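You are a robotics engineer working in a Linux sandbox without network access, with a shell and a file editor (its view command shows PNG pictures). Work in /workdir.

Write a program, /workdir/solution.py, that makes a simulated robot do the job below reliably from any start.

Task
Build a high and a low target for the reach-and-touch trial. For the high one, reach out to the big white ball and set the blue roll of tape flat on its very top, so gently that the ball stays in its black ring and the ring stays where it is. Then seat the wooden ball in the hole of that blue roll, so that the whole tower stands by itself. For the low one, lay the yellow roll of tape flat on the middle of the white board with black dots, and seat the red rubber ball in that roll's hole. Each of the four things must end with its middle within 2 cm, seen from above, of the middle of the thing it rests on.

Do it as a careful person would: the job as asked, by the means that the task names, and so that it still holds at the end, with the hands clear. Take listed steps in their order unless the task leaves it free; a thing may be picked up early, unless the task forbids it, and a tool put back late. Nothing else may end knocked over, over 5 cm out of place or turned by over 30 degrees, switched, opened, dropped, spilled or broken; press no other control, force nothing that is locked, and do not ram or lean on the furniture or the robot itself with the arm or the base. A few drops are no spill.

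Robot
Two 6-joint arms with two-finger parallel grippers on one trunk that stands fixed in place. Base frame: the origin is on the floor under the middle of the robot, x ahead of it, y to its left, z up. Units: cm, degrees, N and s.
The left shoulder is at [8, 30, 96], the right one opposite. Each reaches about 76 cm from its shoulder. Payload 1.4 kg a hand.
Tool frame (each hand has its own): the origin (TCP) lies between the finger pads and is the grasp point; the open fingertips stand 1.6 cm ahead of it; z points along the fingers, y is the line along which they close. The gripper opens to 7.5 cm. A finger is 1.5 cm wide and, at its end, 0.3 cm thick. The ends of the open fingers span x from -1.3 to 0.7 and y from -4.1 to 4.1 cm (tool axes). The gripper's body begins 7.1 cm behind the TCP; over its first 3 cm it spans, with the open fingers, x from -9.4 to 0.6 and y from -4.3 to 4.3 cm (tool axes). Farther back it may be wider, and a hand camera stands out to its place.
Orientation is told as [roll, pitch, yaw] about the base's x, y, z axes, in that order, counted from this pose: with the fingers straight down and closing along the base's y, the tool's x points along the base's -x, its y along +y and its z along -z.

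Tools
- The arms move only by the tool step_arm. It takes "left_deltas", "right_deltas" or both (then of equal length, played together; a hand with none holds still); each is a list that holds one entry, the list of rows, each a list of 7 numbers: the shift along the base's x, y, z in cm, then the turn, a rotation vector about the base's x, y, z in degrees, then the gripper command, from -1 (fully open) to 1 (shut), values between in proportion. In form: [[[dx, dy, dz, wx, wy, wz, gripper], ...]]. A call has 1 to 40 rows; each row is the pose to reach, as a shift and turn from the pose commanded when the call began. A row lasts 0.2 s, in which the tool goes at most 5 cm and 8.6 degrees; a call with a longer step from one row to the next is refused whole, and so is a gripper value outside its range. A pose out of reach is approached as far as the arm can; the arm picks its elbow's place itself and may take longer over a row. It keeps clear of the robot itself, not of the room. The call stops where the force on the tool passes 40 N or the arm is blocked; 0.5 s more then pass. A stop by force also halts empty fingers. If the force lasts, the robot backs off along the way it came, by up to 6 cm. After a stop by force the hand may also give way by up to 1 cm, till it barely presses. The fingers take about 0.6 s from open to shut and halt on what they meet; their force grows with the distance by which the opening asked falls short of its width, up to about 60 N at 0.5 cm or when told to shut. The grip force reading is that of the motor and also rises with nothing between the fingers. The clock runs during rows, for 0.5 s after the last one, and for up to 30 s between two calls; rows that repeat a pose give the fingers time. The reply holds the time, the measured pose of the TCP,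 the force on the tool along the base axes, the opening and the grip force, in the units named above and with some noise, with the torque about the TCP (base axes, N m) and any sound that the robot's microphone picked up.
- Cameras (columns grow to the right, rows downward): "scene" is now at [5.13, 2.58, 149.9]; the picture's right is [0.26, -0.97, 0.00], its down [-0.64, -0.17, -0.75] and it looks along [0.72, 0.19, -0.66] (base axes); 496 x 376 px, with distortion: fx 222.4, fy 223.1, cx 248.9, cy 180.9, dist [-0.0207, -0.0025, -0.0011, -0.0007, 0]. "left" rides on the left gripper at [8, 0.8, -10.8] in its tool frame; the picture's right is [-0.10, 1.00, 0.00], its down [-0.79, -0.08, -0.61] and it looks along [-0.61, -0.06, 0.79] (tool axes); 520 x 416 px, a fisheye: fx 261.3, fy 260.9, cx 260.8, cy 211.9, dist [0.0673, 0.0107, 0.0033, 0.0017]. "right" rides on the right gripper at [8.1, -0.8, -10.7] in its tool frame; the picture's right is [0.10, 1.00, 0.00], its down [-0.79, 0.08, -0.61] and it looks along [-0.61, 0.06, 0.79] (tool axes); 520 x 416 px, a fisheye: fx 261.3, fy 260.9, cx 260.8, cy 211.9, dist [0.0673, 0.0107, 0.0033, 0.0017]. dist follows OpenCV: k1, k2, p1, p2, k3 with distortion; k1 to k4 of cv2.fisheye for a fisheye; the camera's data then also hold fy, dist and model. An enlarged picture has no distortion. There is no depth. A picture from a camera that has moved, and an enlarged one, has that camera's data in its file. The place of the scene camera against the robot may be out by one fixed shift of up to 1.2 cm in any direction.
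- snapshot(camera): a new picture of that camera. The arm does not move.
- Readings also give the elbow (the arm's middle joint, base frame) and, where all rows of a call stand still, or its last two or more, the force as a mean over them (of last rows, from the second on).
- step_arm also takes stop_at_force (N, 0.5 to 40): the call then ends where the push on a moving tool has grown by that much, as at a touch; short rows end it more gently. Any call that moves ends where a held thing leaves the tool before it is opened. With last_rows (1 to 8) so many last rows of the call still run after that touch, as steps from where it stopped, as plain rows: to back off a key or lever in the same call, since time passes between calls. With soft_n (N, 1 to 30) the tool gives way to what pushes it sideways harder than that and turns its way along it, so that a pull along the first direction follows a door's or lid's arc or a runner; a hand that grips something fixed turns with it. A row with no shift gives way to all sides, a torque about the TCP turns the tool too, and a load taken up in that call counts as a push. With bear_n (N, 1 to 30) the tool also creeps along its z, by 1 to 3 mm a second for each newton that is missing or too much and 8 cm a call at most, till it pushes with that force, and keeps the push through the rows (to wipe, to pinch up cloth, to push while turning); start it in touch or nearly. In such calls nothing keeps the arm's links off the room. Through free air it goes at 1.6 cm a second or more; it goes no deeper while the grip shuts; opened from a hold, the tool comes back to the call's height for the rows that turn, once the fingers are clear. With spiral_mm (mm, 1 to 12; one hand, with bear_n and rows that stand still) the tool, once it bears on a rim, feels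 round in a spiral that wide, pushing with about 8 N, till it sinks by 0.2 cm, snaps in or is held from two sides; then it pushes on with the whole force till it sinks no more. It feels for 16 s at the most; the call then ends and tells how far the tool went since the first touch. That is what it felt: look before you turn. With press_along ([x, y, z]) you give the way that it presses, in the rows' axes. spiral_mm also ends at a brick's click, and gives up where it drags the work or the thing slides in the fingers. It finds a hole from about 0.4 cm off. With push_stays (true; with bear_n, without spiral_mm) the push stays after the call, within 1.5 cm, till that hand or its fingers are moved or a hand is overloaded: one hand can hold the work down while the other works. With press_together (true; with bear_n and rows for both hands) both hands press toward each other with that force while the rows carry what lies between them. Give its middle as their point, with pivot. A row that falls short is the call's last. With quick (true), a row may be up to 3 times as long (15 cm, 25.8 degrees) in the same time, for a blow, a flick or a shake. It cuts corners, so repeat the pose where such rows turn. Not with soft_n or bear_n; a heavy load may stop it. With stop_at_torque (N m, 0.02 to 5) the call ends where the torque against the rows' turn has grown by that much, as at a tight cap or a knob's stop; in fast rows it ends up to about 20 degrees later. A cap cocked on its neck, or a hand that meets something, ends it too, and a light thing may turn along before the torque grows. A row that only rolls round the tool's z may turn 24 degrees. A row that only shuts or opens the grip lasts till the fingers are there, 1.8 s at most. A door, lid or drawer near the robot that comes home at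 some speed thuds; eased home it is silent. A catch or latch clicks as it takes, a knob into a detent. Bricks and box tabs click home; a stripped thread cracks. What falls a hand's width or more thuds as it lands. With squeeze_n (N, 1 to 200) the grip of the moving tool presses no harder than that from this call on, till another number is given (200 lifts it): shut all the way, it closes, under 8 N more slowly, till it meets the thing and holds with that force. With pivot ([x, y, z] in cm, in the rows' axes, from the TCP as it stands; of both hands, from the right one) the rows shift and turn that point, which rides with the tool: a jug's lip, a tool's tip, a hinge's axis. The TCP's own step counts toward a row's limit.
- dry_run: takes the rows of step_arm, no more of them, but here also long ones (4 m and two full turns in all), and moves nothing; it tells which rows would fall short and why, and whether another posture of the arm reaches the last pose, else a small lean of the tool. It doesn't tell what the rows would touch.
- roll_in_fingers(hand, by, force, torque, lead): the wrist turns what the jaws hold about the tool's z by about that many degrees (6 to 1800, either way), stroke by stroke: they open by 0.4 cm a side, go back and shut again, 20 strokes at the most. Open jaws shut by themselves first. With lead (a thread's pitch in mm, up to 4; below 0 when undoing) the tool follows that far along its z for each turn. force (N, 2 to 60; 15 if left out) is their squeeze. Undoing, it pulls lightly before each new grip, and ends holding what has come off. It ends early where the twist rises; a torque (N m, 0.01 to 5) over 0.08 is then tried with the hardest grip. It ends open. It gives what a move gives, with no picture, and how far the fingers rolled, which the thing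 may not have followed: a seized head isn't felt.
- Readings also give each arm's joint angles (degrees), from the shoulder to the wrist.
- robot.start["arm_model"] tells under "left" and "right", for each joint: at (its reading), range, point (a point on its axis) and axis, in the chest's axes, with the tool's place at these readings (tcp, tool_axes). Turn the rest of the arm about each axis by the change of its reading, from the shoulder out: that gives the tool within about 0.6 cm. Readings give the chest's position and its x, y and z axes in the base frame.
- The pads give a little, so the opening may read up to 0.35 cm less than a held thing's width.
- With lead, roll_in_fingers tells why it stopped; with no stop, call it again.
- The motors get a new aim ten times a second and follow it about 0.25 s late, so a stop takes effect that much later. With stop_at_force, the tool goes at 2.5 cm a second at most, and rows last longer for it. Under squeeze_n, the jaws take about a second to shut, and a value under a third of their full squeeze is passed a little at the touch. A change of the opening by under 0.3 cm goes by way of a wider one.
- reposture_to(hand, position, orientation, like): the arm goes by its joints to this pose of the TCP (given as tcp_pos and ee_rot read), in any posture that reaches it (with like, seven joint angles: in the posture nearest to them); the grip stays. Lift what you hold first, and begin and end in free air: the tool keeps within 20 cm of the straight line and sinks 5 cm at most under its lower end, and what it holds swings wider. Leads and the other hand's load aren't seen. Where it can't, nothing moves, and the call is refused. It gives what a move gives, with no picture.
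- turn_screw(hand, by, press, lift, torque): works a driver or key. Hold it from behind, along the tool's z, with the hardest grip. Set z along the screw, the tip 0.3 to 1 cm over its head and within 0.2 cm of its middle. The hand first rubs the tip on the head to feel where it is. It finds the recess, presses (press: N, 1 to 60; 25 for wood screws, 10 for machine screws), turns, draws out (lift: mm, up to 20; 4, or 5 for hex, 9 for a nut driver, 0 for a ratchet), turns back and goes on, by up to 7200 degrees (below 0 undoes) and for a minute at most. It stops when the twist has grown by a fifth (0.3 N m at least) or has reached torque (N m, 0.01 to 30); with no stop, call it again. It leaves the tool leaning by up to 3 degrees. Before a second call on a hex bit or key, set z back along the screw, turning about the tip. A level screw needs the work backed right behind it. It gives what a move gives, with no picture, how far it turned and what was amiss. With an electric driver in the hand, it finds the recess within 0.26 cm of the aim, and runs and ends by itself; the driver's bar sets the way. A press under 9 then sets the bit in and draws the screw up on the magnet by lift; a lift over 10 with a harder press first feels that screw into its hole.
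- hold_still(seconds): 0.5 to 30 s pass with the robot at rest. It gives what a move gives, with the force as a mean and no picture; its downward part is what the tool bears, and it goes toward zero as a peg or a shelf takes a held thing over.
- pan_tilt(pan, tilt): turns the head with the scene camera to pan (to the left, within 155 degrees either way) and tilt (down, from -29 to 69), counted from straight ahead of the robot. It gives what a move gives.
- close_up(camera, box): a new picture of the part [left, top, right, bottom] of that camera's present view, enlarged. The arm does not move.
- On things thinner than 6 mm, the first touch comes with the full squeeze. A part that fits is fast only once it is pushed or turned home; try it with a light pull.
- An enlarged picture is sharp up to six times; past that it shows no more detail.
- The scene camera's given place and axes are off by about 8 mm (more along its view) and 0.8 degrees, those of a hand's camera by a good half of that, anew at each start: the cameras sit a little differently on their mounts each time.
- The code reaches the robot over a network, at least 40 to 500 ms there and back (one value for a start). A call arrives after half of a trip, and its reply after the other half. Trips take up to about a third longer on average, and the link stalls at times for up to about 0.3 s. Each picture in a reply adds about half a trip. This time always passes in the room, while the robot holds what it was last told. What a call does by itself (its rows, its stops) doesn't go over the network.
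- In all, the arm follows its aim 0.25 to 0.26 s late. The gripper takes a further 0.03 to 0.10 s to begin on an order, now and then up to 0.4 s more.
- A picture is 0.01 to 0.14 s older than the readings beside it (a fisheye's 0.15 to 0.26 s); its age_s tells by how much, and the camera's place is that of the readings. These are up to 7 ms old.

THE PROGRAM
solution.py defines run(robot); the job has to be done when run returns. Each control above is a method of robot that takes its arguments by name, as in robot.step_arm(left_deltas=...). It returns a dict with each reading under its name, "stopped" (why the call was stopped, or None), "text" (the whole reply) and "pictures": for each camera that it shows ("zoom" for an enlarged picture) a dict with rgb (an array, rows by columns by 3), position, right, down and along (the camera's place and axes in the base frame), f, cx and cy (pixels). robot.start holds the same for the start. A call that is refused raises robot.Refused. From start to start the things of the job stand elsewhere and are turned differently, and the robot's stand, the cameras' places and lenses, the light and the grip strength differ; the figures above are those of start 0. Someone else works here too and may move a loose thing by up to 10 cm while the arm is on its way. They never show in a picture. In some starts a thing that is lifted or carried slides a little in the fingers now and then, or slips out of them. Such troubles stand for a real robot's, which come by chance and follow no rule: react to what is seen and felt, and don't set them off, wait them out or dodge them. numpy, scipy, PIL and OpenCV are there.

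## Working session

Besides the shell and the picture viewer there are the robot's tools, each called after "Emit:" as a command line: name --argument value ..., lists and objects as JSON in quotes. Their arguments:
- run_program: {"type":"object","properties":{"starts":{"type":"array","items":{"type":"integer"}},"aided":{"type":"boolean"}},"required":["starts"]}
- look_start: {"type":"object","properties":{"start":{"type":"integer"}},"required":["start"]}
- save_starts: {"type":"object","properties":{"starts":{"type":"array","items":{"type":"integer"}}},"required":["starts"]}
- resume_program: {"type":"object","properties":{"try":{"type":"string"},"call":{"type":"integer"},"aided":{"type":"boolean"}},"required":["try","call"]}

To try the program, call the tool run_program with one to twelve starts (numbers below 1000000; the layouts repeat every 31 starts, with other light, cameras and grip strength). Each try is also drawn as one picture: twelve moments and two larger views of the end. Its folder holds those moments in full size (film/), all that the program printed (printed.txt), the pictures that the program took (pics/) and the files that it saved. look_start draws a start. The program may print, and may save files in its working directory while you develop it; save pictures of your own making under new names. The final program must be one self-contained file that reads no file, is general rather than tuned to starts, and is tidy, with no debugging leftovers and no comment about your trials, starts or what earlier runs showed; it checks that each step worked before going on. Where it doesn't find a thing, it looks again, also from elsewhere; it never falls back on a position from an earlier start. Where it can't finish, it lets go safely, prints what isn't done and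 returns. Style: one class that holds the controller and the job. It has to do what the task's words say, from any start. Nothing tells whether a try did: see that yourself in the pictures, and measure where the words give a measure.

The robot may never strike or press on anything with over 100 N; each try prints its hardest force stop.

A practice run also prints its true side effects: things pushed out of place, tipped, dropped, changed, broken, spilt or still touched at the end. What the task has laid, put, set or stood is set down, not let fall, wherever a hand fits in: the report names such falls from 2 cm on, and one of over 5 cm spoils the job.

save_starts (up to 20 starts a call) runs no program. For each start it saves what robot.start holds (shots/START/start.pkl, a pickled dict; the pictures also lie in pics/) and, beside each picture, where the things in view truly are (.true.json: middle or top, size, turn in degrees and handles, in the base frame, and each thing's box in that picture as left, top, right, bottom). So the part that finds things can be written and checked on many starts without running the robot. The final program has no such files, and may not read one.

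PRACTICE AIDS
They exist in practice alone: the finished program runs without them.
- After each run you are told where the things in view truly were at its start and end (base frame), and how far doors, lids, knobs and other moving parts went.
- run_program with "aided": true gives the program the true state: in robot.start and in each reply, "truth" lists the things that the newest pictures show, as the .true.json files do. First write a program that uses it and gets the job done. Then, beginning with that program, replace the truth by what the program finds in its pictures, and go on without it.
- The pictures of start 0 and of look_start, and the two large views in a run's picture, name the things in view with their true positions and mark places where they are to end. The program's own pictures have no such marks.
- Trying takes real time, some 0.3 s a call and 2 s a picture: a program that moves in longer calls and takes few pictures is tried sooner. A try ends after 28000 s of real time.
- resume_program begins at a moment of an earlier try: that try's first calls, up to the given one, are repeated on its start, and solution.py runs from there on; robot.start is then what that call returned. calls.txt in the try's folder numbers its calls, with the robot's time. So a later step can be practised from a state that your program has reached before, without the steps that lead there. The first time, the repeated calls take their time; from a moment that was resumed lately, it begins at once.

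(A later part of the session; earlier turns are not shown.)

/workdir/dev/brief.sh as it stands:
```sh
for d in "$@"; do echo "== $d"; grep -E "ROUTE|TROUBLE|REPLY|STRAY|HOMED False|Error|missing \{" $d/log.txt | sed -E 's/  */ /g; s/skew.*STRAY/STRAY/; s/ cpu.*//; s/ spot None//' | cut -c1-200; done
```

Emit:
run_program --starts '[13,4,7,8]' --aided true

```text
start 13: the program ran to its end; ended at 259 s after 180 calls; force stops 0; side effects: wood ball is still touched; insulating tape doesn't lie flat; picture: runs/009_start13/film.png
truly, at the start (base frame, cm): insulating tape middle [61.5, -5.7, 85.9], turned -68.0 degrees; white ball middle [66.0, -17.0, 90.2], turned -90.0 degrees; wooden ball middle [40.0, -2.0, 87.5], turned -90.0 degrees; insulating tape middle [49.2, 21.9, 85.9], turned 56.0 degrees; dot calibration board middle [49.0, 8.0, 85.3], turned -90.0 degrees; red ball middle [37.0, 25.0, 88.0], turned -90.0 degrees; speed dial middle [57.8, 27.0, 91.0], turned to -50.0 degrees (shut -50.0, open 50.0); rubber ball ring middle [66.0, -17.0, 85.7], turned -90.0 degrees; touch meter switch middle [58.3, 12.8, 91.0], turned to 25.0 degrees (shut -25.0, open 25.0); touch probe middle [41.0, 58.9, 86.0], turned -90.0 degrees; zero button middle [57.9, 3.5, 90.9], slid to -0.0 (shut 0.0, open 0.4); turntable platter middle [72.5, 33.2, 90.6], turned to 0.0 degrees (shut 0.0, open 360.0); reset button middle [68.0, 53.5, 89.9], slid to -0.0 (shut 0.0, open 0.4)
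truly, at the end (base frame, cm): insulating tape middle [67.1, -16.6, 95.9], turned -65.0 degrees; white ball middle [65.5, -17.1, 90.5], turned -89.0 degrees; wooden ball middle [67.9, -16.4, 98.5], turned -109.0 degrees; insulating tape middle [49.2, 8.2, 86.5], turned 19.0 degrees; dot calibration board middle [49.2, 8.3, 85.3], turned -90.0 degrees; red ball middle [49.2, 8.2, 89.9], turned -106.0 degrees; rubber ball ring middle [66.0, -17.0, 85.7], turned -90.0 degrees; zero button middle [57.9, 3.5, 90.9], slid to -0.0 (shut 0.0, open 0.4); touch meter cup middle [71.0, 8.0, 92.0], slid to 0.0 (shut -0.1, open 0.6); turntable switch middle [57.2, 42.0, 90.5], turned to -25.0 degrees (shut -25.0, open 25.0); touch probe middle [41.0, 58.9, 86.0], turned -90.0 degrees; speed dial middle [57.8, 27.0, 91.0], turned to -50.0 degrees (shut -50.0, open 50.0); touch meter switch middle [58.3, 12.8, 91.0], turned to 25.0 degrees (shut -25.0, open 25.0); touch meter cord middle [89.5, 7.5, 85.9]; reset button middle [68.0, 53.5, 89.9], slid to -0.0 (shut 0.0, open 0.4); lens cap middle [87.0, 15.5, 90.2], turned -88.0 degrees
truly, parts that move: speed dial turns from -50 (shut) to 50 (open) degrees: -50 at the start, -50 to -50 on the way, -50 at the end; touch meter switch turns from -25 (shut) to 25 (open) degrees: 25 at the start, 25 to 25 on the way, 25 at the end; zero button slides from 0 (shut) to 4 (open) mm: -0 at the start, -0 to -0 on the way, -0 at the end; turntable platter turns from 0 (shut) to 360 (open) degrees: 0 at the start, 0 to 0 on the way, 0 at the end; reset button slides from 0 (shut) to 4 (open) mm: -0 at the start, -0 to -0 on the way, -0 at the end; roll timer switch turns from -25 (shut) to 25 (open) degrees: -25 at the start, -25 to -25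 on the way, -25 at the end; turntable switch turns from -25 (shut) to 25 (open) degrees: -25 at the start, -25 to -25 on the way, -25 at the end; touch meter cup slides from -1 (shut) to 6 (open) mm: 0 at the start, 0 to 0 on the way, 0 at the end
^^^^^^^
  File "solution.py", line 587, in send
    self.reading = self.robot.step_arm(**{arm.side + "_deltas": [rows.tolist()]}, **options)
                   ~~~~~~~~~~~~~~~~~~~^^^^^^^^^^^^^^^^^^^^^^^^^^^^^^^^^^^^^^^^^^^^^^^^^^^^^^
  File "solution.py", line 1033, in f
    r = getattr(robot, name)(**k); S['n'] += 1; S['t'] = r.get('t', S['t'])
           ~~~~~~~~~~~~^^
Refused: row 1 steps farther than a row can; nothing moved

start 4: the program ran to its end; ended at 216 s after 129 calls; force stops 0; side effects: none; picture: runs/009_start4/film.png
truly, at the start (base frame, cm): insulating tape middle [64.4, -25.8, 85.9], turned -133.0 degrees; white ball middle [76.0, -27.0, 90.2], turned -90.0 degrees; wooden ball middle [50.0, -12.0, 87.5], turned -90.0 degrees; insulating tape middle [57.5, 15.1, 85.9], turned 99.0 degrees; dot calibration board middle [59.0, -2.0, 85.3], turned -90.0 degrees; red ball middle [47.0, 15.0, 88.0], turned -90.0 degrees; touch probe middle [51.0, 48.9, 86.0], turned -90.0 degrees; turntable switch middle [67.2, 32.0, 90.5], turned to -25.0 degrees (shut -25.0, open 25.0); speed dial middle [67.8, 17.0, 91.0], turned to -50.0 degrees (shut -50.0, open 50.0); rubber ball ring middle [76.0, -27.0, 85.7], turned -90.0 degrees; zero button middle [67.9, -6.5, 90.9], slid to -0.0 (shut 0.0, open 0.4); touch meter switch middle [68.3, 2.8, 91.0], turned to 25.0 degrees (shut -25.0, open 25.0); reset button middle [78.0, 43.5, 89.9], slid to -0.0 (shut 0.0, open 0.4); roll timer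 switch middle [77.3, 50.5, 90.0], turned to -25.0 degrees (shut -25.0, open 25.0); turntable platter middle [82.5, 23.2, 90.6], turned to 0.0 degrees (shut 0.0, open 360.0)
truly, at the end (base frame, cm): insulating tape middle [76.1, -27.0, 95.9], turned -163.0 degrees; white ball middle [76.0, -27.0, 90.2], turned -90.0 degrees; wooden ball middle [76.1, -27.0, 98.6], turned -104.0 degrees; insulating tape middle [59.0, -2.1, 86.5], turned 103.0 degrees; dot calibration board middle [59.0, -2.0, 85.3], turned -90.0 degrees; red ball middle [59.0, -2.1, 89.9], turned -99.0 degrees; touch probe middle [51.0, 48.9, 86.0], turned -90.0 degrees
truly, parts that move: turntable switch turns from -25 (shut) to 25 (open) degrees: -25 at the start, -25 to -25 on the way, -25 at the end; speed dial turns from -50 (shut) to 50 (open) degrees: -50 at the start, -50 to -50 on the way, -50 at the end; zero button slides from 0 (shut) to 4 (open) mm: -0 at the start, -0 to -0 on the way, -0 at the end; touch meter switch turns from -25 (shut) to 25 (open) degrees: 25 at the start, 25 to 25 on the way, 25 at the end; reset button slides from 0 (shut) to 4 (open) mm: -0 at the start, -0 to -0 on the way, -0 at the end; roll timer switch turns from -25 (shut) to 25 (open) degrees: -25 at the start, -25 to -25 on the way, -25 at the end; turntable platter turns from 0 (shut) to 360 (open) degrees: 0 at the start, 0 to 0 on the way, 0 at the end; touch meter cup slides from -1 (shut) to 6 (open) mm: 0 at the start, 0 to 0 on the way, 0 at the end

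start 7: the program ran to its end; ended at 261 s after 169 calls; force stops 0; side effects: none; picture: runs/009_start7/film.png
truly, at the start (base frame, cm): insulating tape middle [63.5, -12.2, 85.9], turned 10.0 degrees; white ball middle [71.0, -22.0, 90.2], turned -90.0 degrees; wooden ball middle [45.0, -7.0, 87.5], turned -90.0 degrees; insulating tape middle [54.3, 15.9, 85.9], turned -22.0 degrees; dot calibration board middle [54.0, 3.0, 85.3], turned -90.0 degrees; red ball middle [42.0, 20.0, 88.0], turned -90.0 degrees; turntable switch middle [62.2, 37.0, 90.5], turned to -25.0 degrees (shut -25.0, open 25.0); speed dial middle [62.8, 22.0, 91.0], turned to -50.0 degrees (shut -50.0, open 50.0); touch probe middle [46.0, 53.9, 86.0], turned -90.0 degrees; rubber ball ring middle [71.0, -22.0, 85.7], turned -90.0 degrees; touch meter switch middle [63.3, 7.8, 91.0], turned to 25.0 degrees (shut -25.0, open 25.0); zero button middle [62.9, -1.5, 90.9], slid to -0.0 (shut 0.0, open 0.4); turntable platter middle [77.5, 28.2, 90.6], turned to 0.0 degrees (shut 0.0, open 360.0); reset button middle [73.0, 48.5, 89.9], slid to -0.0 (shut 0.0, open 0.4); roll timer switch middle [72.3, 55.5, 90.0], turned to -25.0 degrees (shut -25.0, open 25.0)
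truly, at the end (base frame, cm): insulating tape middle [70.9, -22.2, 95.9], turned 2.0 degrees; white ball middle [71.0, -22.0, 90.2], turned -90.0 degrees; wooden ball middle [70.9, -22.2, 98.6], turned -110.0 degrees; insulating tape middle [54.0, 3.0, 86.5], turned -66.0 degrees; dot calibration board middle [54.0, 3.0, 85.3], turned -90.0 degrees; red ball middle [54.0, 3.0, 89.9], turned -105.0 degrees; touch probe middle [46.0, 53.9, 86.0], turned -90.0 degrees; turntable switch middle [62.2, 37.0, 90.5], turned to -25.0 degrees (shut -25.0, open 25.0); speed dial middle [62.8, 22.0, 91.0], turned to -50.0 degrees (shut -50.0, open 50.0); reset button middle [73.0, 48.5, 89.9], slid to -0.0 (shut 0.0, open 0.4); roll timer switch middle [72.3, 55.5, 90.0], turned to -25.0 degrees (shut -25.0, open 25.0); rubber ball ring middle [71.0, -22.0, 85.7], turned -90.0 degrees
truly, parts that move: turntable switch turns from -25 (shut) to 25 (open) degrees: -25 at the start, -25 to -25 on the way, -25 at the end; speed dial turns from -50 (shut) to 50 (open) degrees: -50 at the start, -50 to -50 on the way, -50 at the end; touch meter switch turns from -25 (shut) to 25 (open) degrees: 25 at the start, 25 to 25 on the way, 25 at the end; zero button slides from 0 (shut) to 4 (open) mm: -0 at the start, -0 to -0 on the way, -0 at the end; turntable platter turns from 0 (shut) to 360 (open) degrees: 0 at the start, 0 to 0 on the way, 0 at the end; reset button slides from 0 (shut) to 4 (open) mm: -0 at the start, -0 to -0 on the way, -0 at the end; roll timer switch turns from -25 (shut) to 25 (open) degrees: -25 at the start, -25 to -25 on the way, -25 at the end; touch meter cup slides from -1 (shut) to 6 (open) mm: 0 at the start, 0 to 0 on the way, 0 at the end

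start 8: the program ran to its end; ended at 259 s after 168 calls; force stops 0; side effects: none; picture: runs/009_start8/film.png
truly, at the start (base frame, cm): insulating tape middle [43.7, -14.5, 85.9], turned 88.0 degrees; white ball middle [66.0, -17.0, 90.2], turned -90.0 degrees; wooden ball middle [40.0, -2.0, 87.5], turned -90.0 degrees; insulating tape middle [38.5, 13.6, 85.9], turned 6.0 degrees; dot calibration board middle [49.0, 8.0, 85.3], turned -90.0 degrees; red ball middle [37.0, 25.0, 88.0], turned -90.0 degrees; speed dial middle [57.8, 27.0, 91.0], turned to -50.0 degrees (shut -50.0, open 50.0); rubber ball ring middle [66.0, -17.0, 85.7], turned -90.0 degrees; touch meter switch middle [58.3, 12.8, 91.0], turned to 25.0 degrees (shut -25.0, open 25.0); touch probe middle [41.0, 58.9, 86.0], turned -90.0 degrees; zero button middle [57.9, 3.5, 90.9], slid to -0.0 (shut 0.0, open 0.4); turntable platter middle [72.5, 33.2, 90.6], turned to 0.0 degrees (shut 0.0, open 360.0); reset button middle [68.0, 53.5, 89.9], slid to -0.0 (shut 0.0, open 0.4)
truly, at the end (base frame, cm): insulating tape middle [66.2, -17.3, 95.9], turned 78.0 degrees; white ball middle [66.0, -17.0, 90.2], turned -90.0 degrees; wooden ball middle [66.3, -17.4, 98.6], turned -110.0 degrees; insulating tape middle [49.0, 8.1, 86.5], turned 7.0 degrees; dot calibration board middle [49.1, 8.1, 85.3], turned -90.0 degrees; red ball middle [49.0, 8.1, 89.9], turned -111.0 degrees; turntable switch middle [57.2, 42.0, 90.5], turned to -25.0 degrees (shut -25.0, open 25.0); touch probe middle [41.0, 58.9, 86.0], turned -90.0 degrees; speed dial middle [57.8, 27.0, 91.0], turned to -50.0 degrees (shut -50.0, open 50.0); reset button middle [68.0, 53.5, 89.9], slid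 to -0.0 (shut 0.0, open 0.4); roll timer switch middle [67.3, 60.5, 90.0], turned to -25.0 degrees (shut -25.0, open 25.0); touch meter switch middle [58.3, 12.8, 91.0], turned to 25.0 degrees (shut -25.0, open 25.0); turntable platter middle [72.5, 33.2, 90.6], turned to 0.0 degrees (shut 0.0, open 360.0); rubber ball ring middle [66.0, -17.0, 85.7], turned -90.0 degrees
truly, parts that move: speed dial turns from -50 (shut) to 50 (open) degrees: -50 at the start, -50 to -50 on the way, -50 at the end; touch meter switch turns from -25 (shut) to 25 (open) degrees: 25 at the start, 25 to 25 on the way, 25 at the end; zero button slides from 0 (shut) to 4 (open) mm: -0 at the start, -0 to -0 on the way, -0 at the end; turntable platter turns from 0 (shut) to 360 (open) degrees: 0 at the start, 0 to 0 on the way, 0 at the end; reset button slides from 0 (shut) to 4 (open) mm: -0 at the start, -0 to -0 on the way, -0 at the end; roll timer switch turns from -25 (shut) to 25 (open) degrees: -25 at the start, -25 to -25 on the way, -25 at the end; turntable switch turns from -25 (shut) to 25 (open) degrees: -25 at the start, -25 to -25 on the way, -25 at the end; touch meter cup slides from -1 (shut) to 6 (open) mm: 0 at the start, 0 to 0 on the way, 0 at the end
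```

```bash
cd /workdir && sh dev/brief.sh runs/009*; grep -n "SURVEY" runs/009_start13/log.txt | tail -2; awk '/SURVEY/{n++} n>=5' runs/009_start13/log.txt | sed 's/  */ /g' | cut -c1-200 | tail -75 | head -48
```

```text
== runs/009_start13
[17 14s] ROUTE blue roll right yaw 38 tilt 50
[19 24s] look right tcp [59.76 -7.07 92.71] STRAY {'blue roll'} 
[19 24s] HOMED False [ 2.12 -0.23 -5.82]
[19 24s] ROUTE blue roll right yaw 7 tilt 50
[42 56s] look right tcp [ 63.7 -16.97 100.57] STRAY {'white ball'} load [0.33 0.01 0.8 ] tilt 53.4 side 4.6 hit 0.97
[42 56s] HOMED False [ 2.05 -2.22 -3.87]
[66 82s] ROUTE wooden ball right yaw 38 tilt 30
[98 132s] ROUTE yellow roll left yaw 15 tilt 30
[128 177s] ROUTE red ball left yaw -7 tilt 30
[132 185s] look left tcp [38.55 25.27 89.29] STRAY {'yellow roll'} 
[155 220s] ROUTE wooden ball right yaw 15 tilt 60
[157 226s] look right tcp [ 64.54 -18.39 101.66] STRAY {'wooden ball'} 
[157 226s] HOMED False [ 2.39 1.55 -4.69]
[157 226s] ROUTE wooden ball right yaw 15 tilt 55
[179 258s] TROUBLE row 1 steps farther than a row can; nothing moved
== runs/009_start4
[16 14s] ROUTE blue roll right yaw 30 tilt 70
[20 26s] look right tcp [ 63.96 -27.43 89.16] STRAY {'yellow roll'} 
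[26 37s] look right tcp [ 60.45 -29.25 91.17] STRAY {'yellow roll'} load [ 0.36 -0.01 0.57] tilt 70.3 side 0.2 hit 0.96
[45 64s] ROUTE wooden ball right yaw 22 tilt 30
[72 113s] ROUTE yellow roll left yaw -30 tilt 45
[101 165s] ROUTE red ball left yaw -22 tilt 30
== runs/009_start7
[17 14s] ROUTE blue roll right yaw 15 tilt 40 spot [ 52. -20. 86.17]
[51 66s] ROUTE blue roll right yaw 15 tilt 55
[84 117s] ROUTE wooden ball right yaw 30 tilt 30
[114 167s] ROUTE yellow roll left yaw 15 tilt 30
[142 214s] ROUTE red ball left yaw -15 tilt 30
== runs/009_start8
[17 14s] ROUTE blue roll right yaw 22 tilt 50
[46 62s] ROUTE wooden ball right yaw 38 tilt 30
[78 115s] ROUTE yellow roll left yaw -30 tilt 30
[106 160s] ROUTE red ball left yaw -7 tilt 30
[138 210s] ROUTE yellow roll left yaw -30 tilt 30
165:[128 177s] SURVEY level 83.33 missing set()
208:[155 220s] SURVEY level 83.33 missing set()
[166 239s] TRUE blue roll [ 65.4 -17.2 95.9] moved [0. 0. 0.1]
[166 239s] GRIP 4.89 20.2 [ 67. -16.88 96.87]
[167 243s] TRUE wooden ball [ 61.7 -18. 103.6] moved [-3.5 -0.7 5. ]
[168 243s] look right tcp [ 63.43 -17.72 101.86] skew [-1.41 -6.1 -3.08] shift [ 1.33 0.62 -0.13] mh 0.96 w 4.89 load [-0.24 0. 0.18] tilt -180.0 side 0.0 hit 0.91
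[168 243s] bl[-0.05 -0.12 0.08]1.00
[168 243s] HOME wooden ball -> blue roll yaw 15 tilt 55 [ 67.08 -16.79 96.83] q [11.48 44.83 42.38 30.18 1.41 -0.83] room 11.1
[169 245s] TRUE wooden ball [ 61.2 -18.5 103.7] moved [-0.5 -0.5 0.1]
[170 245s] look right tcp [ 62.95 -18.09 101.96] skew [-1.11 -6.07 -3.07] shift [ 1.36 0.58 -0.17] mh 0.96 w 4.89 load [-0.23 0. 0.18] tilt -180.0 side 0.0 hit 0.88
[170 245s] bl[-0.1 0.02 0.22]1.00
[171 248s] TRUE wooden ball [ 64.8 -17.3 101.9] moved [ 3.6 1.2 -1.8]
[171 248s] reach [ 66.94 -16.79 99.78] err [-0.27 -0. 0.43] [0.21 0.19 0.23] calls 1
[172 248s] look right tcp [ 66.55 -16.92 100.27] skew [-1.19 -5.98 -3.21] shift [ 1.24 0.45 -0.11] mh 0.96 w 4.89 load [-0.24 0. 0.2 ] tilt -180.0 side 0.0 hit 0.93
[172 248s] bl[ 0.08 -0.01 0.4 ]0.99
[173 250s] TRUE wooden ball [ 65.4 -17.2 100. ] moved [ 0.6 0.1 -1.9]
[173 250s] reach [ 67. -16.78 98.19] err [0.14 0.01 0.06] [ 0.19 -0.44 0. ] calls 1
[174 250s] look right tcp [ 67.13 -16.9 98.42] skew [-1.37 -5.9 -3.14] shift [1.22 0.32 0.06] mh 0.96 w 4.89 load [-0.23 0. 0.19] tilt -180.0 side 0.0 hit 0.82
[174 250s] bl[ 0.07 -0.05 0.63]0.76
[175 252s] TRUE blue roll [ 66.9 -16.8 95.8] moved [ 1.5 0.4 -0.1]
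[175 252s] TRUE wooden ball [ 67.3 -16.8 98.5] moved [ 1.9 0.4 -1.5]
[176 254s] TRUE blue roll [ 67.2 -16.7 95.8] moved [0.3 0.1 0. ]
[176 254s] TRUE white ball [ 65.8 -17. 90.3] moved [-0.2 0. 0.1]
[176 254s] TRUE wooden ball [ 67.9 -16.6 98.4] moved [ 0.6 0.2 -0.1]
[177 256s] TRUE blue roll [ 67.1 -16.6 95.9] moved [-0.1 0.1 0.1]
[177 256s] TRUE white ball [ 65.6 -17.1 90.5] moved [-0.2 -0.1 0.2]
[177 256s] TRUE wooden ball [ 67.9 -16.4 98.5] moved [0. 0.2 0.1]
[178 258s] reach [ 67.02 -16.79 97.31] err [ 2.66 0.63 -0.54] [ 1.16 -5.46 0.13] calls 4
[179 258s] TRUE white ball [ 65.5 -17.1 90.5] moved [-0.1 0. 0. ]
[179 258s] look right tcp [ 69.68 -16.16 96.77] skew [-1.37 -5.9 -3.14] shift [1.22 0.32 0.06] mh 0.96 w 4.89 load [-0.23 0. 0.19] tilt -180.0 side 0.0 hit 0.82
[179 258s] 
[179 258s] TROUBLE row 1 steps farther than a row can; nothing moved
[179 258s] Traceback (most recent call last):
 File "solution.py", line 1070, in run
 try: B(Proxy()).build()
 ~~~~~~~~~~~~~~~~^^
 File "solution.py", line 999, in build
 self.transfer(*move)
 ~~~~~~~~~~~~~^^^^^^^
 File "solution.py", line 1067, in transfer
 try: super().transfer(*a)
 ~~~~~~~~~~~~~~~~^^^^
 File "solution.py", line 958, in transfer
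 self.place(arm, spot)
 ~~~~~~~~~~^^^^^^^^^^^
 File "solution.py", line 944, in place
 if self.home_in(arm, RESTS_ON[name] if spot is None else None, lambda: goal() - axes @ arm.load["centre"],
 ~~~~~~~~~~~~^^^^^^^^^^^^^^^^^^^^^^^^^^^^^^^^^^^^^^^^^^^^^^^^^^^^^^^^^^^^^^^^^^^^^^^^^^^^^^^^^^^^^^^^^^^
 axes, PLACE_STAGES):
 ^^^^^^^^^^^^^^^^^^^
```

View /workdir/runs/009_start13/film.png

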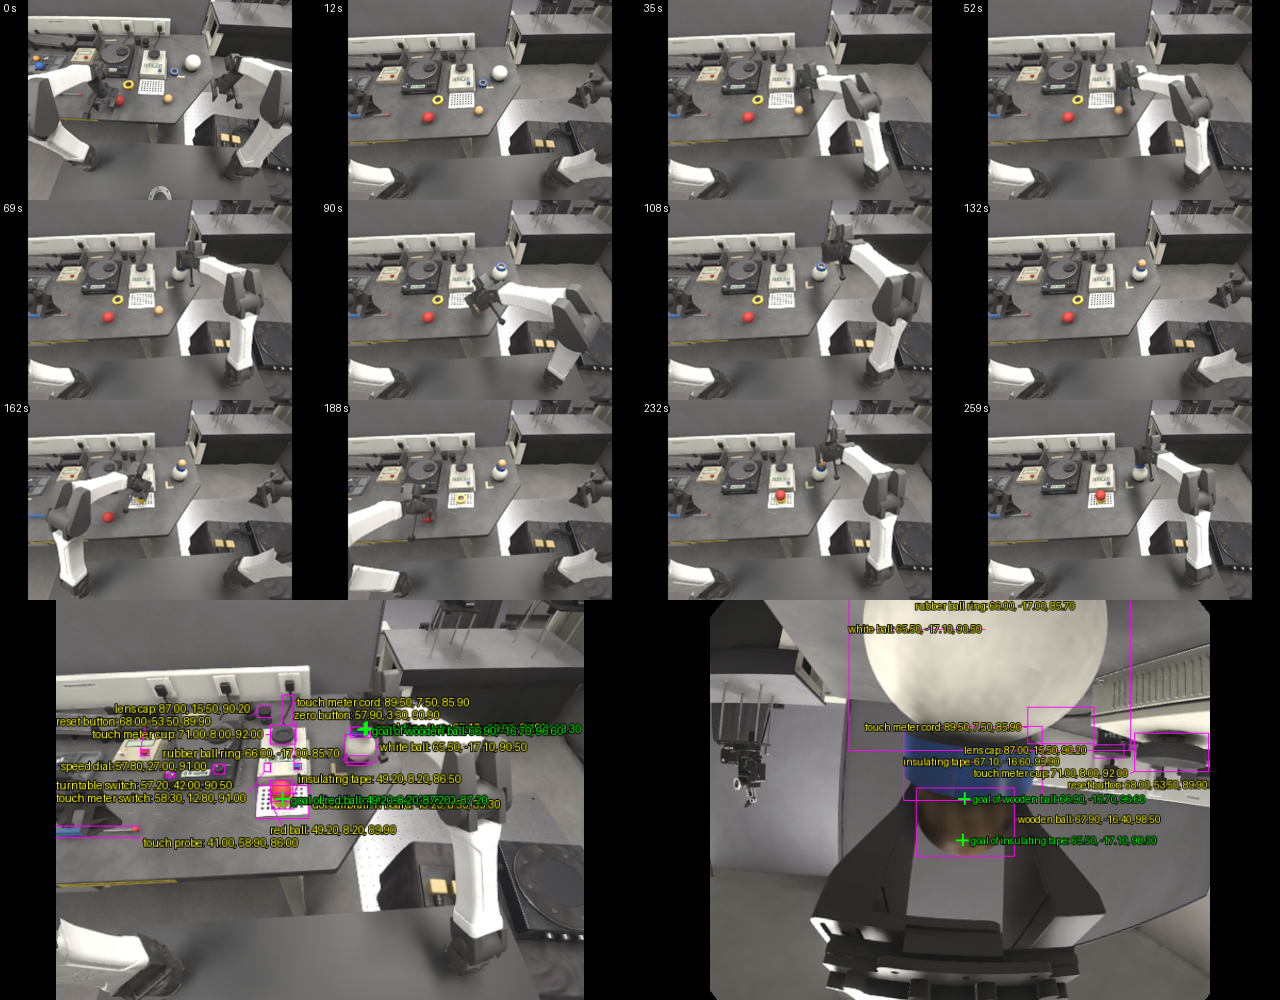

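```bash
cd /workdir && head -84 runs/009_start13/log.txt | sed 's/  */ /g; s/array//' | cut -c1-190; echo; sed -n '208,232p' runs/009_start13/log.txt | sed 's/  */ /g; s/array//' | cut -c1-190; echo; grep -A7 "^\[138 .*SURVEY" runs/009_start8/log.txt | sed 's/  */ /g; s/array//'
```

```text
[15 14s] SURVEY level 83.33 missing set()
[15 14s] wooden ball [42.09 -1.66 85.83] ax [0. 0.] hit 1.00 ('err', ([ 0.11, -0.1 , 0. ])) 
[15 14s] red ball [38.82 25.32 86.33] ax [0. 0.] hit 1.00 ('err', ([-0.15, -0.12, 0. ])) 
[15 14s] blue roll [63.62 -5.16 84.28] ax [-0.01 -0. ] hit 0.98 ('err', ([0.14, 0.09, 0.05])) 
[15 14s] yellow roll [51.07 22.34 84.28] ax [-0. -0.] hit 0.98 ('err', ([-0.11, 0. , 0.05])) 
[15 14s] white ball [ 68.28 -16.44 88.53] ax [0. 0.] hit 0.93 ('err', ([0.3 , 0.12, 0. ])) 
[15 14s] board [51.47 8.44 83.93] ax [ 0. -0.] hit 1.00 [-1. -0.01 0. ] ('err', ([0., 0., 0.])) 
[16 14s] look left tcp [ 35.9 44.54 101.09] skew [-1.52 1.54 1.14] shift [ 0.92 0.57 -1.73] mh 0.88 w 7.5 
[16 14s] wo[ 0.19 -0.6 -0.17]1.00 re[-0.14 0.13 0.09]1.00 ye[ 0.16 -0.08 -0.02]0.97
[17 14s] look right tcp [ 35.6 -45.56 102.7 ] skew [ 4.06 -1.81 -5.69] shift [ 0.56 -1.51 -0.12] mh 0.96 w 7.5 
[17 14s] wo[-0.31 0.32 0.06]1.00 re[ 0.54 2.03 -0.09]1.00 bl[ 0.73 0.53 -0.54]0.90 ye[ 0.6 0.8 -0.21]0.81 wh[ 2.38 1.65 -0.57]0.57
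[17 14s] ROUTE blue roll right yaw 38 tilt 50 spot None cpu 0.1
[17 14s] HOME None -> blue roll yaw 38 tilt 50 [63.22 -5.47 85.1 ] q [20.72 55.55 49.1 15.29 16.53 5.91] room 0.6
[19 24s] look right tcp [59.76 -7.07 92.71] skew [ 3.76 -0.63 -4.3 ] shift [ 0.36 -0.58 1.76] mh 0.96 w 7.5 STRAY {'blue roll'} 
[19 24s] bl[-1.35 -1.83 1.79]1.00 ye[ 0.04 -0.32 -0.16]1.00
[19 24s] HOMED False [ 2.12 -0.23 -5.82]
[19 24s] ROUTE blue roll right yaw 7 tilt 50 spot None cpu 0.1
[19 24s] HOME None -> blue roll yaw 7 tilt 50 [61.78 -7.05 86.89] q [ 24.44 47.63 65.13 4.48 -9.09 -15.33] room 2.1
[21 27s] look right tcp [57.74 -7.2 92.32] skew [ 3.9 -0.64 -4.43] shift [ 0.19 -0.16 1.96] mh 0.96 w 7.5 
[21 27s] bl[ 0.03 -0.07 -0.02]1.00
[24 33s] reach [61.8 -7.12 89.67] err [ 0.05 -0.09 -0.11] [-0.21 0.11 0.08] calls 3
[25 33s] look right tcp [61.86 -7.22 89.57] skew [ 3.9 -0.64 -4.43] shift [ 0.19 -0.16 1.96] mh 0.96 w 7.5 
[25 33s] 
[29 39s] reach [61.8 -7.12 86.87] err [0.1 0.05 0.25] [ 0.06 -0.39 -0.01] calls 4
[30 39s] look right tcp [61.63 -7.66 86.98] skew [ 3.44 -1.24 -4.16] shift [-0.09 -0.74 1.81] mh 0.96 w 7.5 
[30 39s] bl[0.07 0.15 0.02]0.91
[32 42s] reach [61.87 -6.98 86.89] err [ 0.01 -0.02 0.15] [-0.18 0.16 -0.17] calls 2
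[33 42s] look right tcp [61.96 -7.14 86.96] skew [ 3.32 -1.27 -4.16] shift [-0.01 -0.89 1.73] mh 0.96 w 7.5 
[33 42s] bl[-0.06 0.1 0.06]0.94
[36 46s] reach [61.81 -6.88 86.95] err [ 0.13 -0.09 0.02] [ 0.06 -0.46 -0.23] calls 3
[37 46s] look right tcp [61.93 -6.98 86.97] skew [ 3.31 -1.28 -4.15] shift [-0.01 -0.9 1.73] mh 0.96 w 7.5 
[37 46s] bl[0.01 0.01 0.01]0.94
[37 46s] HOMED True [-0.11 0.12 -0.01]
[38 48s] TRUE blue roll [61.4 -5.3 86. ] moved [-0.1 0.4 0.1]
[38 48s] GRIP 6.06 20.6 [61.75 -6.51 86.92]
[39 52s] TRUE blue roll [56.8 -5.6 89.4] moved [-4.6 -0.3 3.4]
[40 52s] look right tcp [57.15 -6.98 90.47] skew [ 3.31 -1.28 -4.15] shift [-0.01 -0.9 1.73] mh 0.96 w 6.06 load [0.34 0.01 0.8 ] tilt 53.5 side 4.9 hit 0.97
[40 52s] 
[40 52s] HOME blue roll -> white ball yaw 7 tilt 55 [ 67.82 -16.52 94.92] q [12.86 47.61 49.17 15.55 -0.98 -7.28] room 9.2
[41 56s] TRUE blue roll [ 63.2 -15.6 99.8] moved [ 6.4 -10. 10.4]
[42 56s] look right tcp [ 63.7 -16.97 100.57] skew [ 3.31 -1.28 -4.15] shift [-0.01 -0.9 1.73] mh 0.96 w 6.06 STRAY {'white ball'} load [0.33 0.01 0.8 ] tilt 53.4 side 4.6 hit 0.97
[42 56s] wh[-2.06 -2.68 1.78]0.67
[42 56s] HOMED False [ 2.05 -2.22 -3.87]
[42 56s] HOME blue roll -> white ball yaw 7 tilt 55 [ 65.75 -19.19 96.69] q [10.4 40.12 58.06 14.15 1.01 -5.83] room 10.9
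[43 58s] TRUE blue roll [ 61.5 -18.3 101.7] moved [-1.7 -2.7 1.9]
[44 58s] look right tcp [ 61.96 -19.54 102.62] skew [ 3.13 -1.65 -4.03] shift [-0.01 -0.84 1.98] mh 0.96 w 6.06 load [0.34 0.01 0.78] tilt 53.4 side 4.8 hit 0.95
[44 58s] wh[ 0.01 -0.02 -0.08]0.64
[45 61s] TRUE blue roll [ 64.9 -18.1 98.3] moved [ 3.4 0.2 -3.4]
[45 61s] reach [ 65.79 -19.2 99.42] err [-0.36 -0.1 -0.02] [-0.07 0.46 0.25] calls 1
[46 61s] look right tcp [ 65.26 -19.61 99.21] skew [ 2.93 -1.75 -4.28] shift [-0.18 -1.14 1.8 ] mh 0.96 w 6.06 load [0.33 0.01 0.79] tilt 53.4 side 4.7 hit 0.95
[46 61s] wh[0.07 0.13 0.07]0.63
[47 63s] TRUE blue roll [ 65.8 -18.2 98.6] moved [ 0.9 -0.1 0.3]
[47 63s] reach [ 65.84 -19.07 99.49] err [ 0.22 -0.22 0.01] [-0.25 -0.17 0.09] calls 1
[48 63s] look right tcp [ 66.1 -19.46 99.49] skew [ 2.79 -1.75 -4.53] shift [-0.15 -1.3 1.8 ] mh 0.96 w 6.06 load [0.33 0.01 0.8 ] tilt 53.5 side 4.6 hit 0.97
[48 63s] wh[-0.03 0.16 0.01]0.63
[49 65s] TRUE blue roll [ 65.6 -17.4 98.4] moved [-0.2 0.8 -0.2]
[49 65s] reach [ 65.8 -18.92 99.5 ] err [ 0.02 0.1 -0.24] [-0.13 -0.1 -0.02] calls 1
[50 65s] look right tcp [ 65.84 -18.79 99.24] skew [ 2.78 -1.77 -4.51] shift [-0.14 -1.28 1.78] mh 0.96 w 6.06 load [0.33 0.01 0.8 ] tilt 53.4 side 4.6 hit 0.97
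[50 65s] wh[-0.02 -0.04 0.03]0.61
[51 67s] TRUE blue roll [ 65.4 -17.5 97. ] moved [-0.2 -0.1 -1.4]
[51 67s] reach [ 65.78 -18.96 97.73] err [-0.04 -0.04 0.09] [ 0.19 0.09 -0.33] calls 1
[52 67s] look right tcp [ 65.67 -18.95 97.82] skew [ 2.82 -1.82 -4.55] shift [-0.21 -1.23 1.78] mh 0.96 w 6.06 load [0.34 0.01 0.8 ] tilt 53.5 side 4.6 hit 0.97
[52 67s] wh[ 0.07 -0.05 -0.01]0.57
[53 69s] TRUE blue roll [ 65.5 -17.4 96. ] moved [ 0.1 0.1 -1. ]
[53 69s] reach [ 65.86 -19.01 96.72] err [-0.06 0.1 0.08] [ 0.09 0.13 -0.12] calls 1
[54 69s] look right tcp [ 65.77 -18.92 96.82] skew [ 2.82 -1.86 -4.53] shift [-0.23 -1.24 1.79] mh 0.96 w 6.06 load [0.35 0. 0.76] tilt 53.2 side 4.7 hit 0.94
[54 69s] wh[ 0.04 0.01 -0.01]0.52
[54 69s] HOMED True [ 0.17 -0.07 -0.12]
[55 70s] TRUE blue roll [ 65.5 -17.3 95.9] moved [ 0. 0.1 -0.1]
[55 70s] GRIP 7.5 0.1 [ 65.79 -18.87 96.83]
[66 82s] SURVEY level 83.33 missing set()
[66 82s] wooden ball [42.1 -1.65 85.83] ax [0. 0.] hit 1.00 ('err', ([ 0.1 , -0.09, 0. ])) 
[66 82s] red ball [38.82 25.32 86.33] ax [0. 0.] hit 1.00 ('err', ([-0.17, -0.11, 0. ])) 
[66 82s] blue roll [ 67.73 -16.76 94.18] ax [-0.09 -0.06] hit 0.97 ('err', ([ 0.24, 0.11, -0.05])) ('seat off', array([-0.54, -0.32, 0. ]))
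[66 82s] white ball [ 68.27 -16.43 88.53] ax [0. 0.] hit 0.70 ('err', ([0.28, 0.13, 0. ])) 
[66 82s] yellow roll [51.07 22.34 84.28] ax [-0. -0.] hit 1.00 ('err', ([-0.12, 0.01, 0.05])) 
[66 82s] board [51.49 8.43 83.93] ax [0. 0.] hit 1.00 [-1. -0.01 0. ] ('err', ([0., 0., 0.])) 
[66 82s] ROUTE wooden ball right yaw 38 tilt 30 spot None cpu 0.1
[66 82s] HOME None -> wooden ball yaw 38 tilt 30 [41.91 -1.8 86.04] q [37.74 32.55 82.81 22.62 2.77 -4.7 ] room 6.5
[68 90s] look right tcp [40.34 -2.1 89.23] skew [-0.75 -5.03 -3.36] shift [ 1.44 1.16 -0.58] mh 0.96 w 7.5 
[68 90s] wo[-0.07 -0.09 0.14]1.00 re[-0.07 -0.18 0.07]1.00 bo[-0.13 -0.27 0.15]1.00
[69 92s] reach [41.84 -1.89 88.98] err [ 0.09 0.14 -0.06] [ 0.56 -0.3 -0.12] calls 1
[70 92s] look right tcp [41.99 -1.63 88.77] skew [-0.95 -5.09 -3.18] shift [ 1.51 1.28 -0.73] mh 0.96 w 7.5 
[70 92s] wo[ 0.01 0. -0.01]1.00 re[-0.06 -0.03 0.06]1.00 bo[-0.06 -0.14 0.12]1.00

[155 220s] SURVEY level 83.33 missing set()
[155 220s] wooden ball [ 69.16 -17.16 95.6 ] ax [0. 0.] hit 0.74 ('err', ([ 2.03, -0.28, -1.33])) 
[155 220s] blue roll [ 67.68 -16.62 94.18] ax [-0.12 -0.03] hit 0.63 ('err', ([0.34, 0.15, 0.05])) ('seat off', array([-0.59, -0.19, 0. ]))
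[155 220s] red ball [51.19 8.59 88.29] ax [0. 0.] hit 0.89 ('err', ([ 0.06, -0.04, 0.06])) ('seat off', array([ 0.03, -0. , 0. ]))
[155 220s] yellow roll [51.21 8.6 84.88] ax [-0.01 -0. ] hit 0.44 ('err', ([ 0.07, -0.03, 0.05])) ('seat off', array([ 0.07, -0.13, 0. ]))
[155 220s] board [51.63 8.73 83.93] ax [ 0. -0.] hit 1.00 [-1. -0.01 0. ] ('err', ([0., 0., 0.])) 
[155 220s] white ball [ 68.27 -16.43 88.53] ax [0. 0.] hit 0.69 ('err', ([0.33, 0.14, 0. ])) 
[155 220s] ROUTE wooden ball right yaw 15 tilt 60 spot None cpu 0.1
[155 220s] HOME None -> wooden ball yaw 15 tilt 60 [ 68.86 -17.24 95.66] q [10.03 43.83 50.21 17.43 3.68 -0.41] room -0.0
[157 226s] look right tcp [ 64.54 -18.39 101.66] skew [-0.38 -5.18 -3.33] shift [1.36 0.54 0.08] mh 0.96 w 7.5 STRAY {'wooden ball'} 
[157 226s] wo[-1.93 0.39 1.31]0.79 bl[ 0.03 0.03 -0.04]0.55
[157 226s] HOMED False [ 2.39 1.55 -4.69]
[157 226s] ROUTE wooden ball right yaw 15 tilt 55 spot None cpu 0.1
[157 226s] HOME None -> wooden ball yaw 15 tilt 55 [ 66.93 -16.84 97. ] q [11.16 43.27 45.57 27.65 2.71 -0.86] room 0.8
[159 228s] look right tcp [ 63.54 -17.7 102.55] skew [-0.49 -5.08 -3.39] shift [ 1.61 0.65 -0.03] mh 0.96 w 7.5 
[159 228s] wo[-0.12 -0.06 0.06]0.72
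[161 232s] reach [ 66.81 -16.9 99.86] err [0.19 0.03 0.14] [-0.06 -0.4 0.13] calls 2
[162 232s] look right tcp [ 66.68 -16.96 99.93] skew [-0.52 -5.66 -3.34] shift [ 1.29 0.56 -0.1 ] mh 0.96 w 7.5 
[162 232s] wo[ 0.12 0.04 -0.01]0.82 bl[-0.01 -0.01 0.04]0.57
[164 236s] reach [ 66.93 -16.85 97.05] err [ 0.04 0.01 -0.17] [-0.05 0.13 0.11] calls 2
[165 236s] look right tcp [ 66.98 -16.9 96.87] skew [-0.66 -5.86 -3.21] shift [ 1.3 0.5 -0.11] mh 0.96 w 7.5 
[165 236s] wo[ 0.05 0.03 -0.01]0.80 bl[-0.07 -0. 0.02]0.74
[165 236s] HOMED True [0.01 0.08 0.17]
[166 239s] TRUE blue roll [ 65.4 -17.2 95.9] moved [0. 0. 0.1]
[166 239s] GRIP 4.89 20.2 [ 67. -16.88 96.87]

[138 210s] SURVEY level 86.03 missing set()
[138 210s] wooden ball [ 65.81 -17.46 99.63] ax [0. 0.] hit 0.73 ('err', ([0.1 , 0.03, 0.01])) ('seat off', array([ 0.03, -0.01, 0. ]))
[138 210s] blue roll [ 65.74 -17.34 96.88] ax [ 0.01 -0.04] hit 0.62 ('err', ([ 0.13, 0.05, -0.05])) ('seat off', array([ 0.15, -0.26, 0. ]))
[138 210s] red ball [48.33 7.9 91.06] ax [0. 0.] hit 0.89 ('err', ([-0.08, -0.01, 0.14])) 
[138 210s] yellow roll [47.65 7.71 88.9 ] ax [-0.31 -0.07] hit 0.41 ('err', ([-0.76, -0.2 , 1.37])) 
[138 210s] board [48.91 7.91 86.63] ax [0. 0.] hit 1.00 [-1. -0. 0.] ('err', ([0., 0., 0.])) 
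[138 210s] white ball [ 65.58 -17.08 91.23] ax [0. 0.] hit 0.76 ('err', ([0.18, 0.01, 0. ])) 
[138 210s] ROUTE yellow roll left yaw -30 tilt 30 spot None cpu 0.1
```

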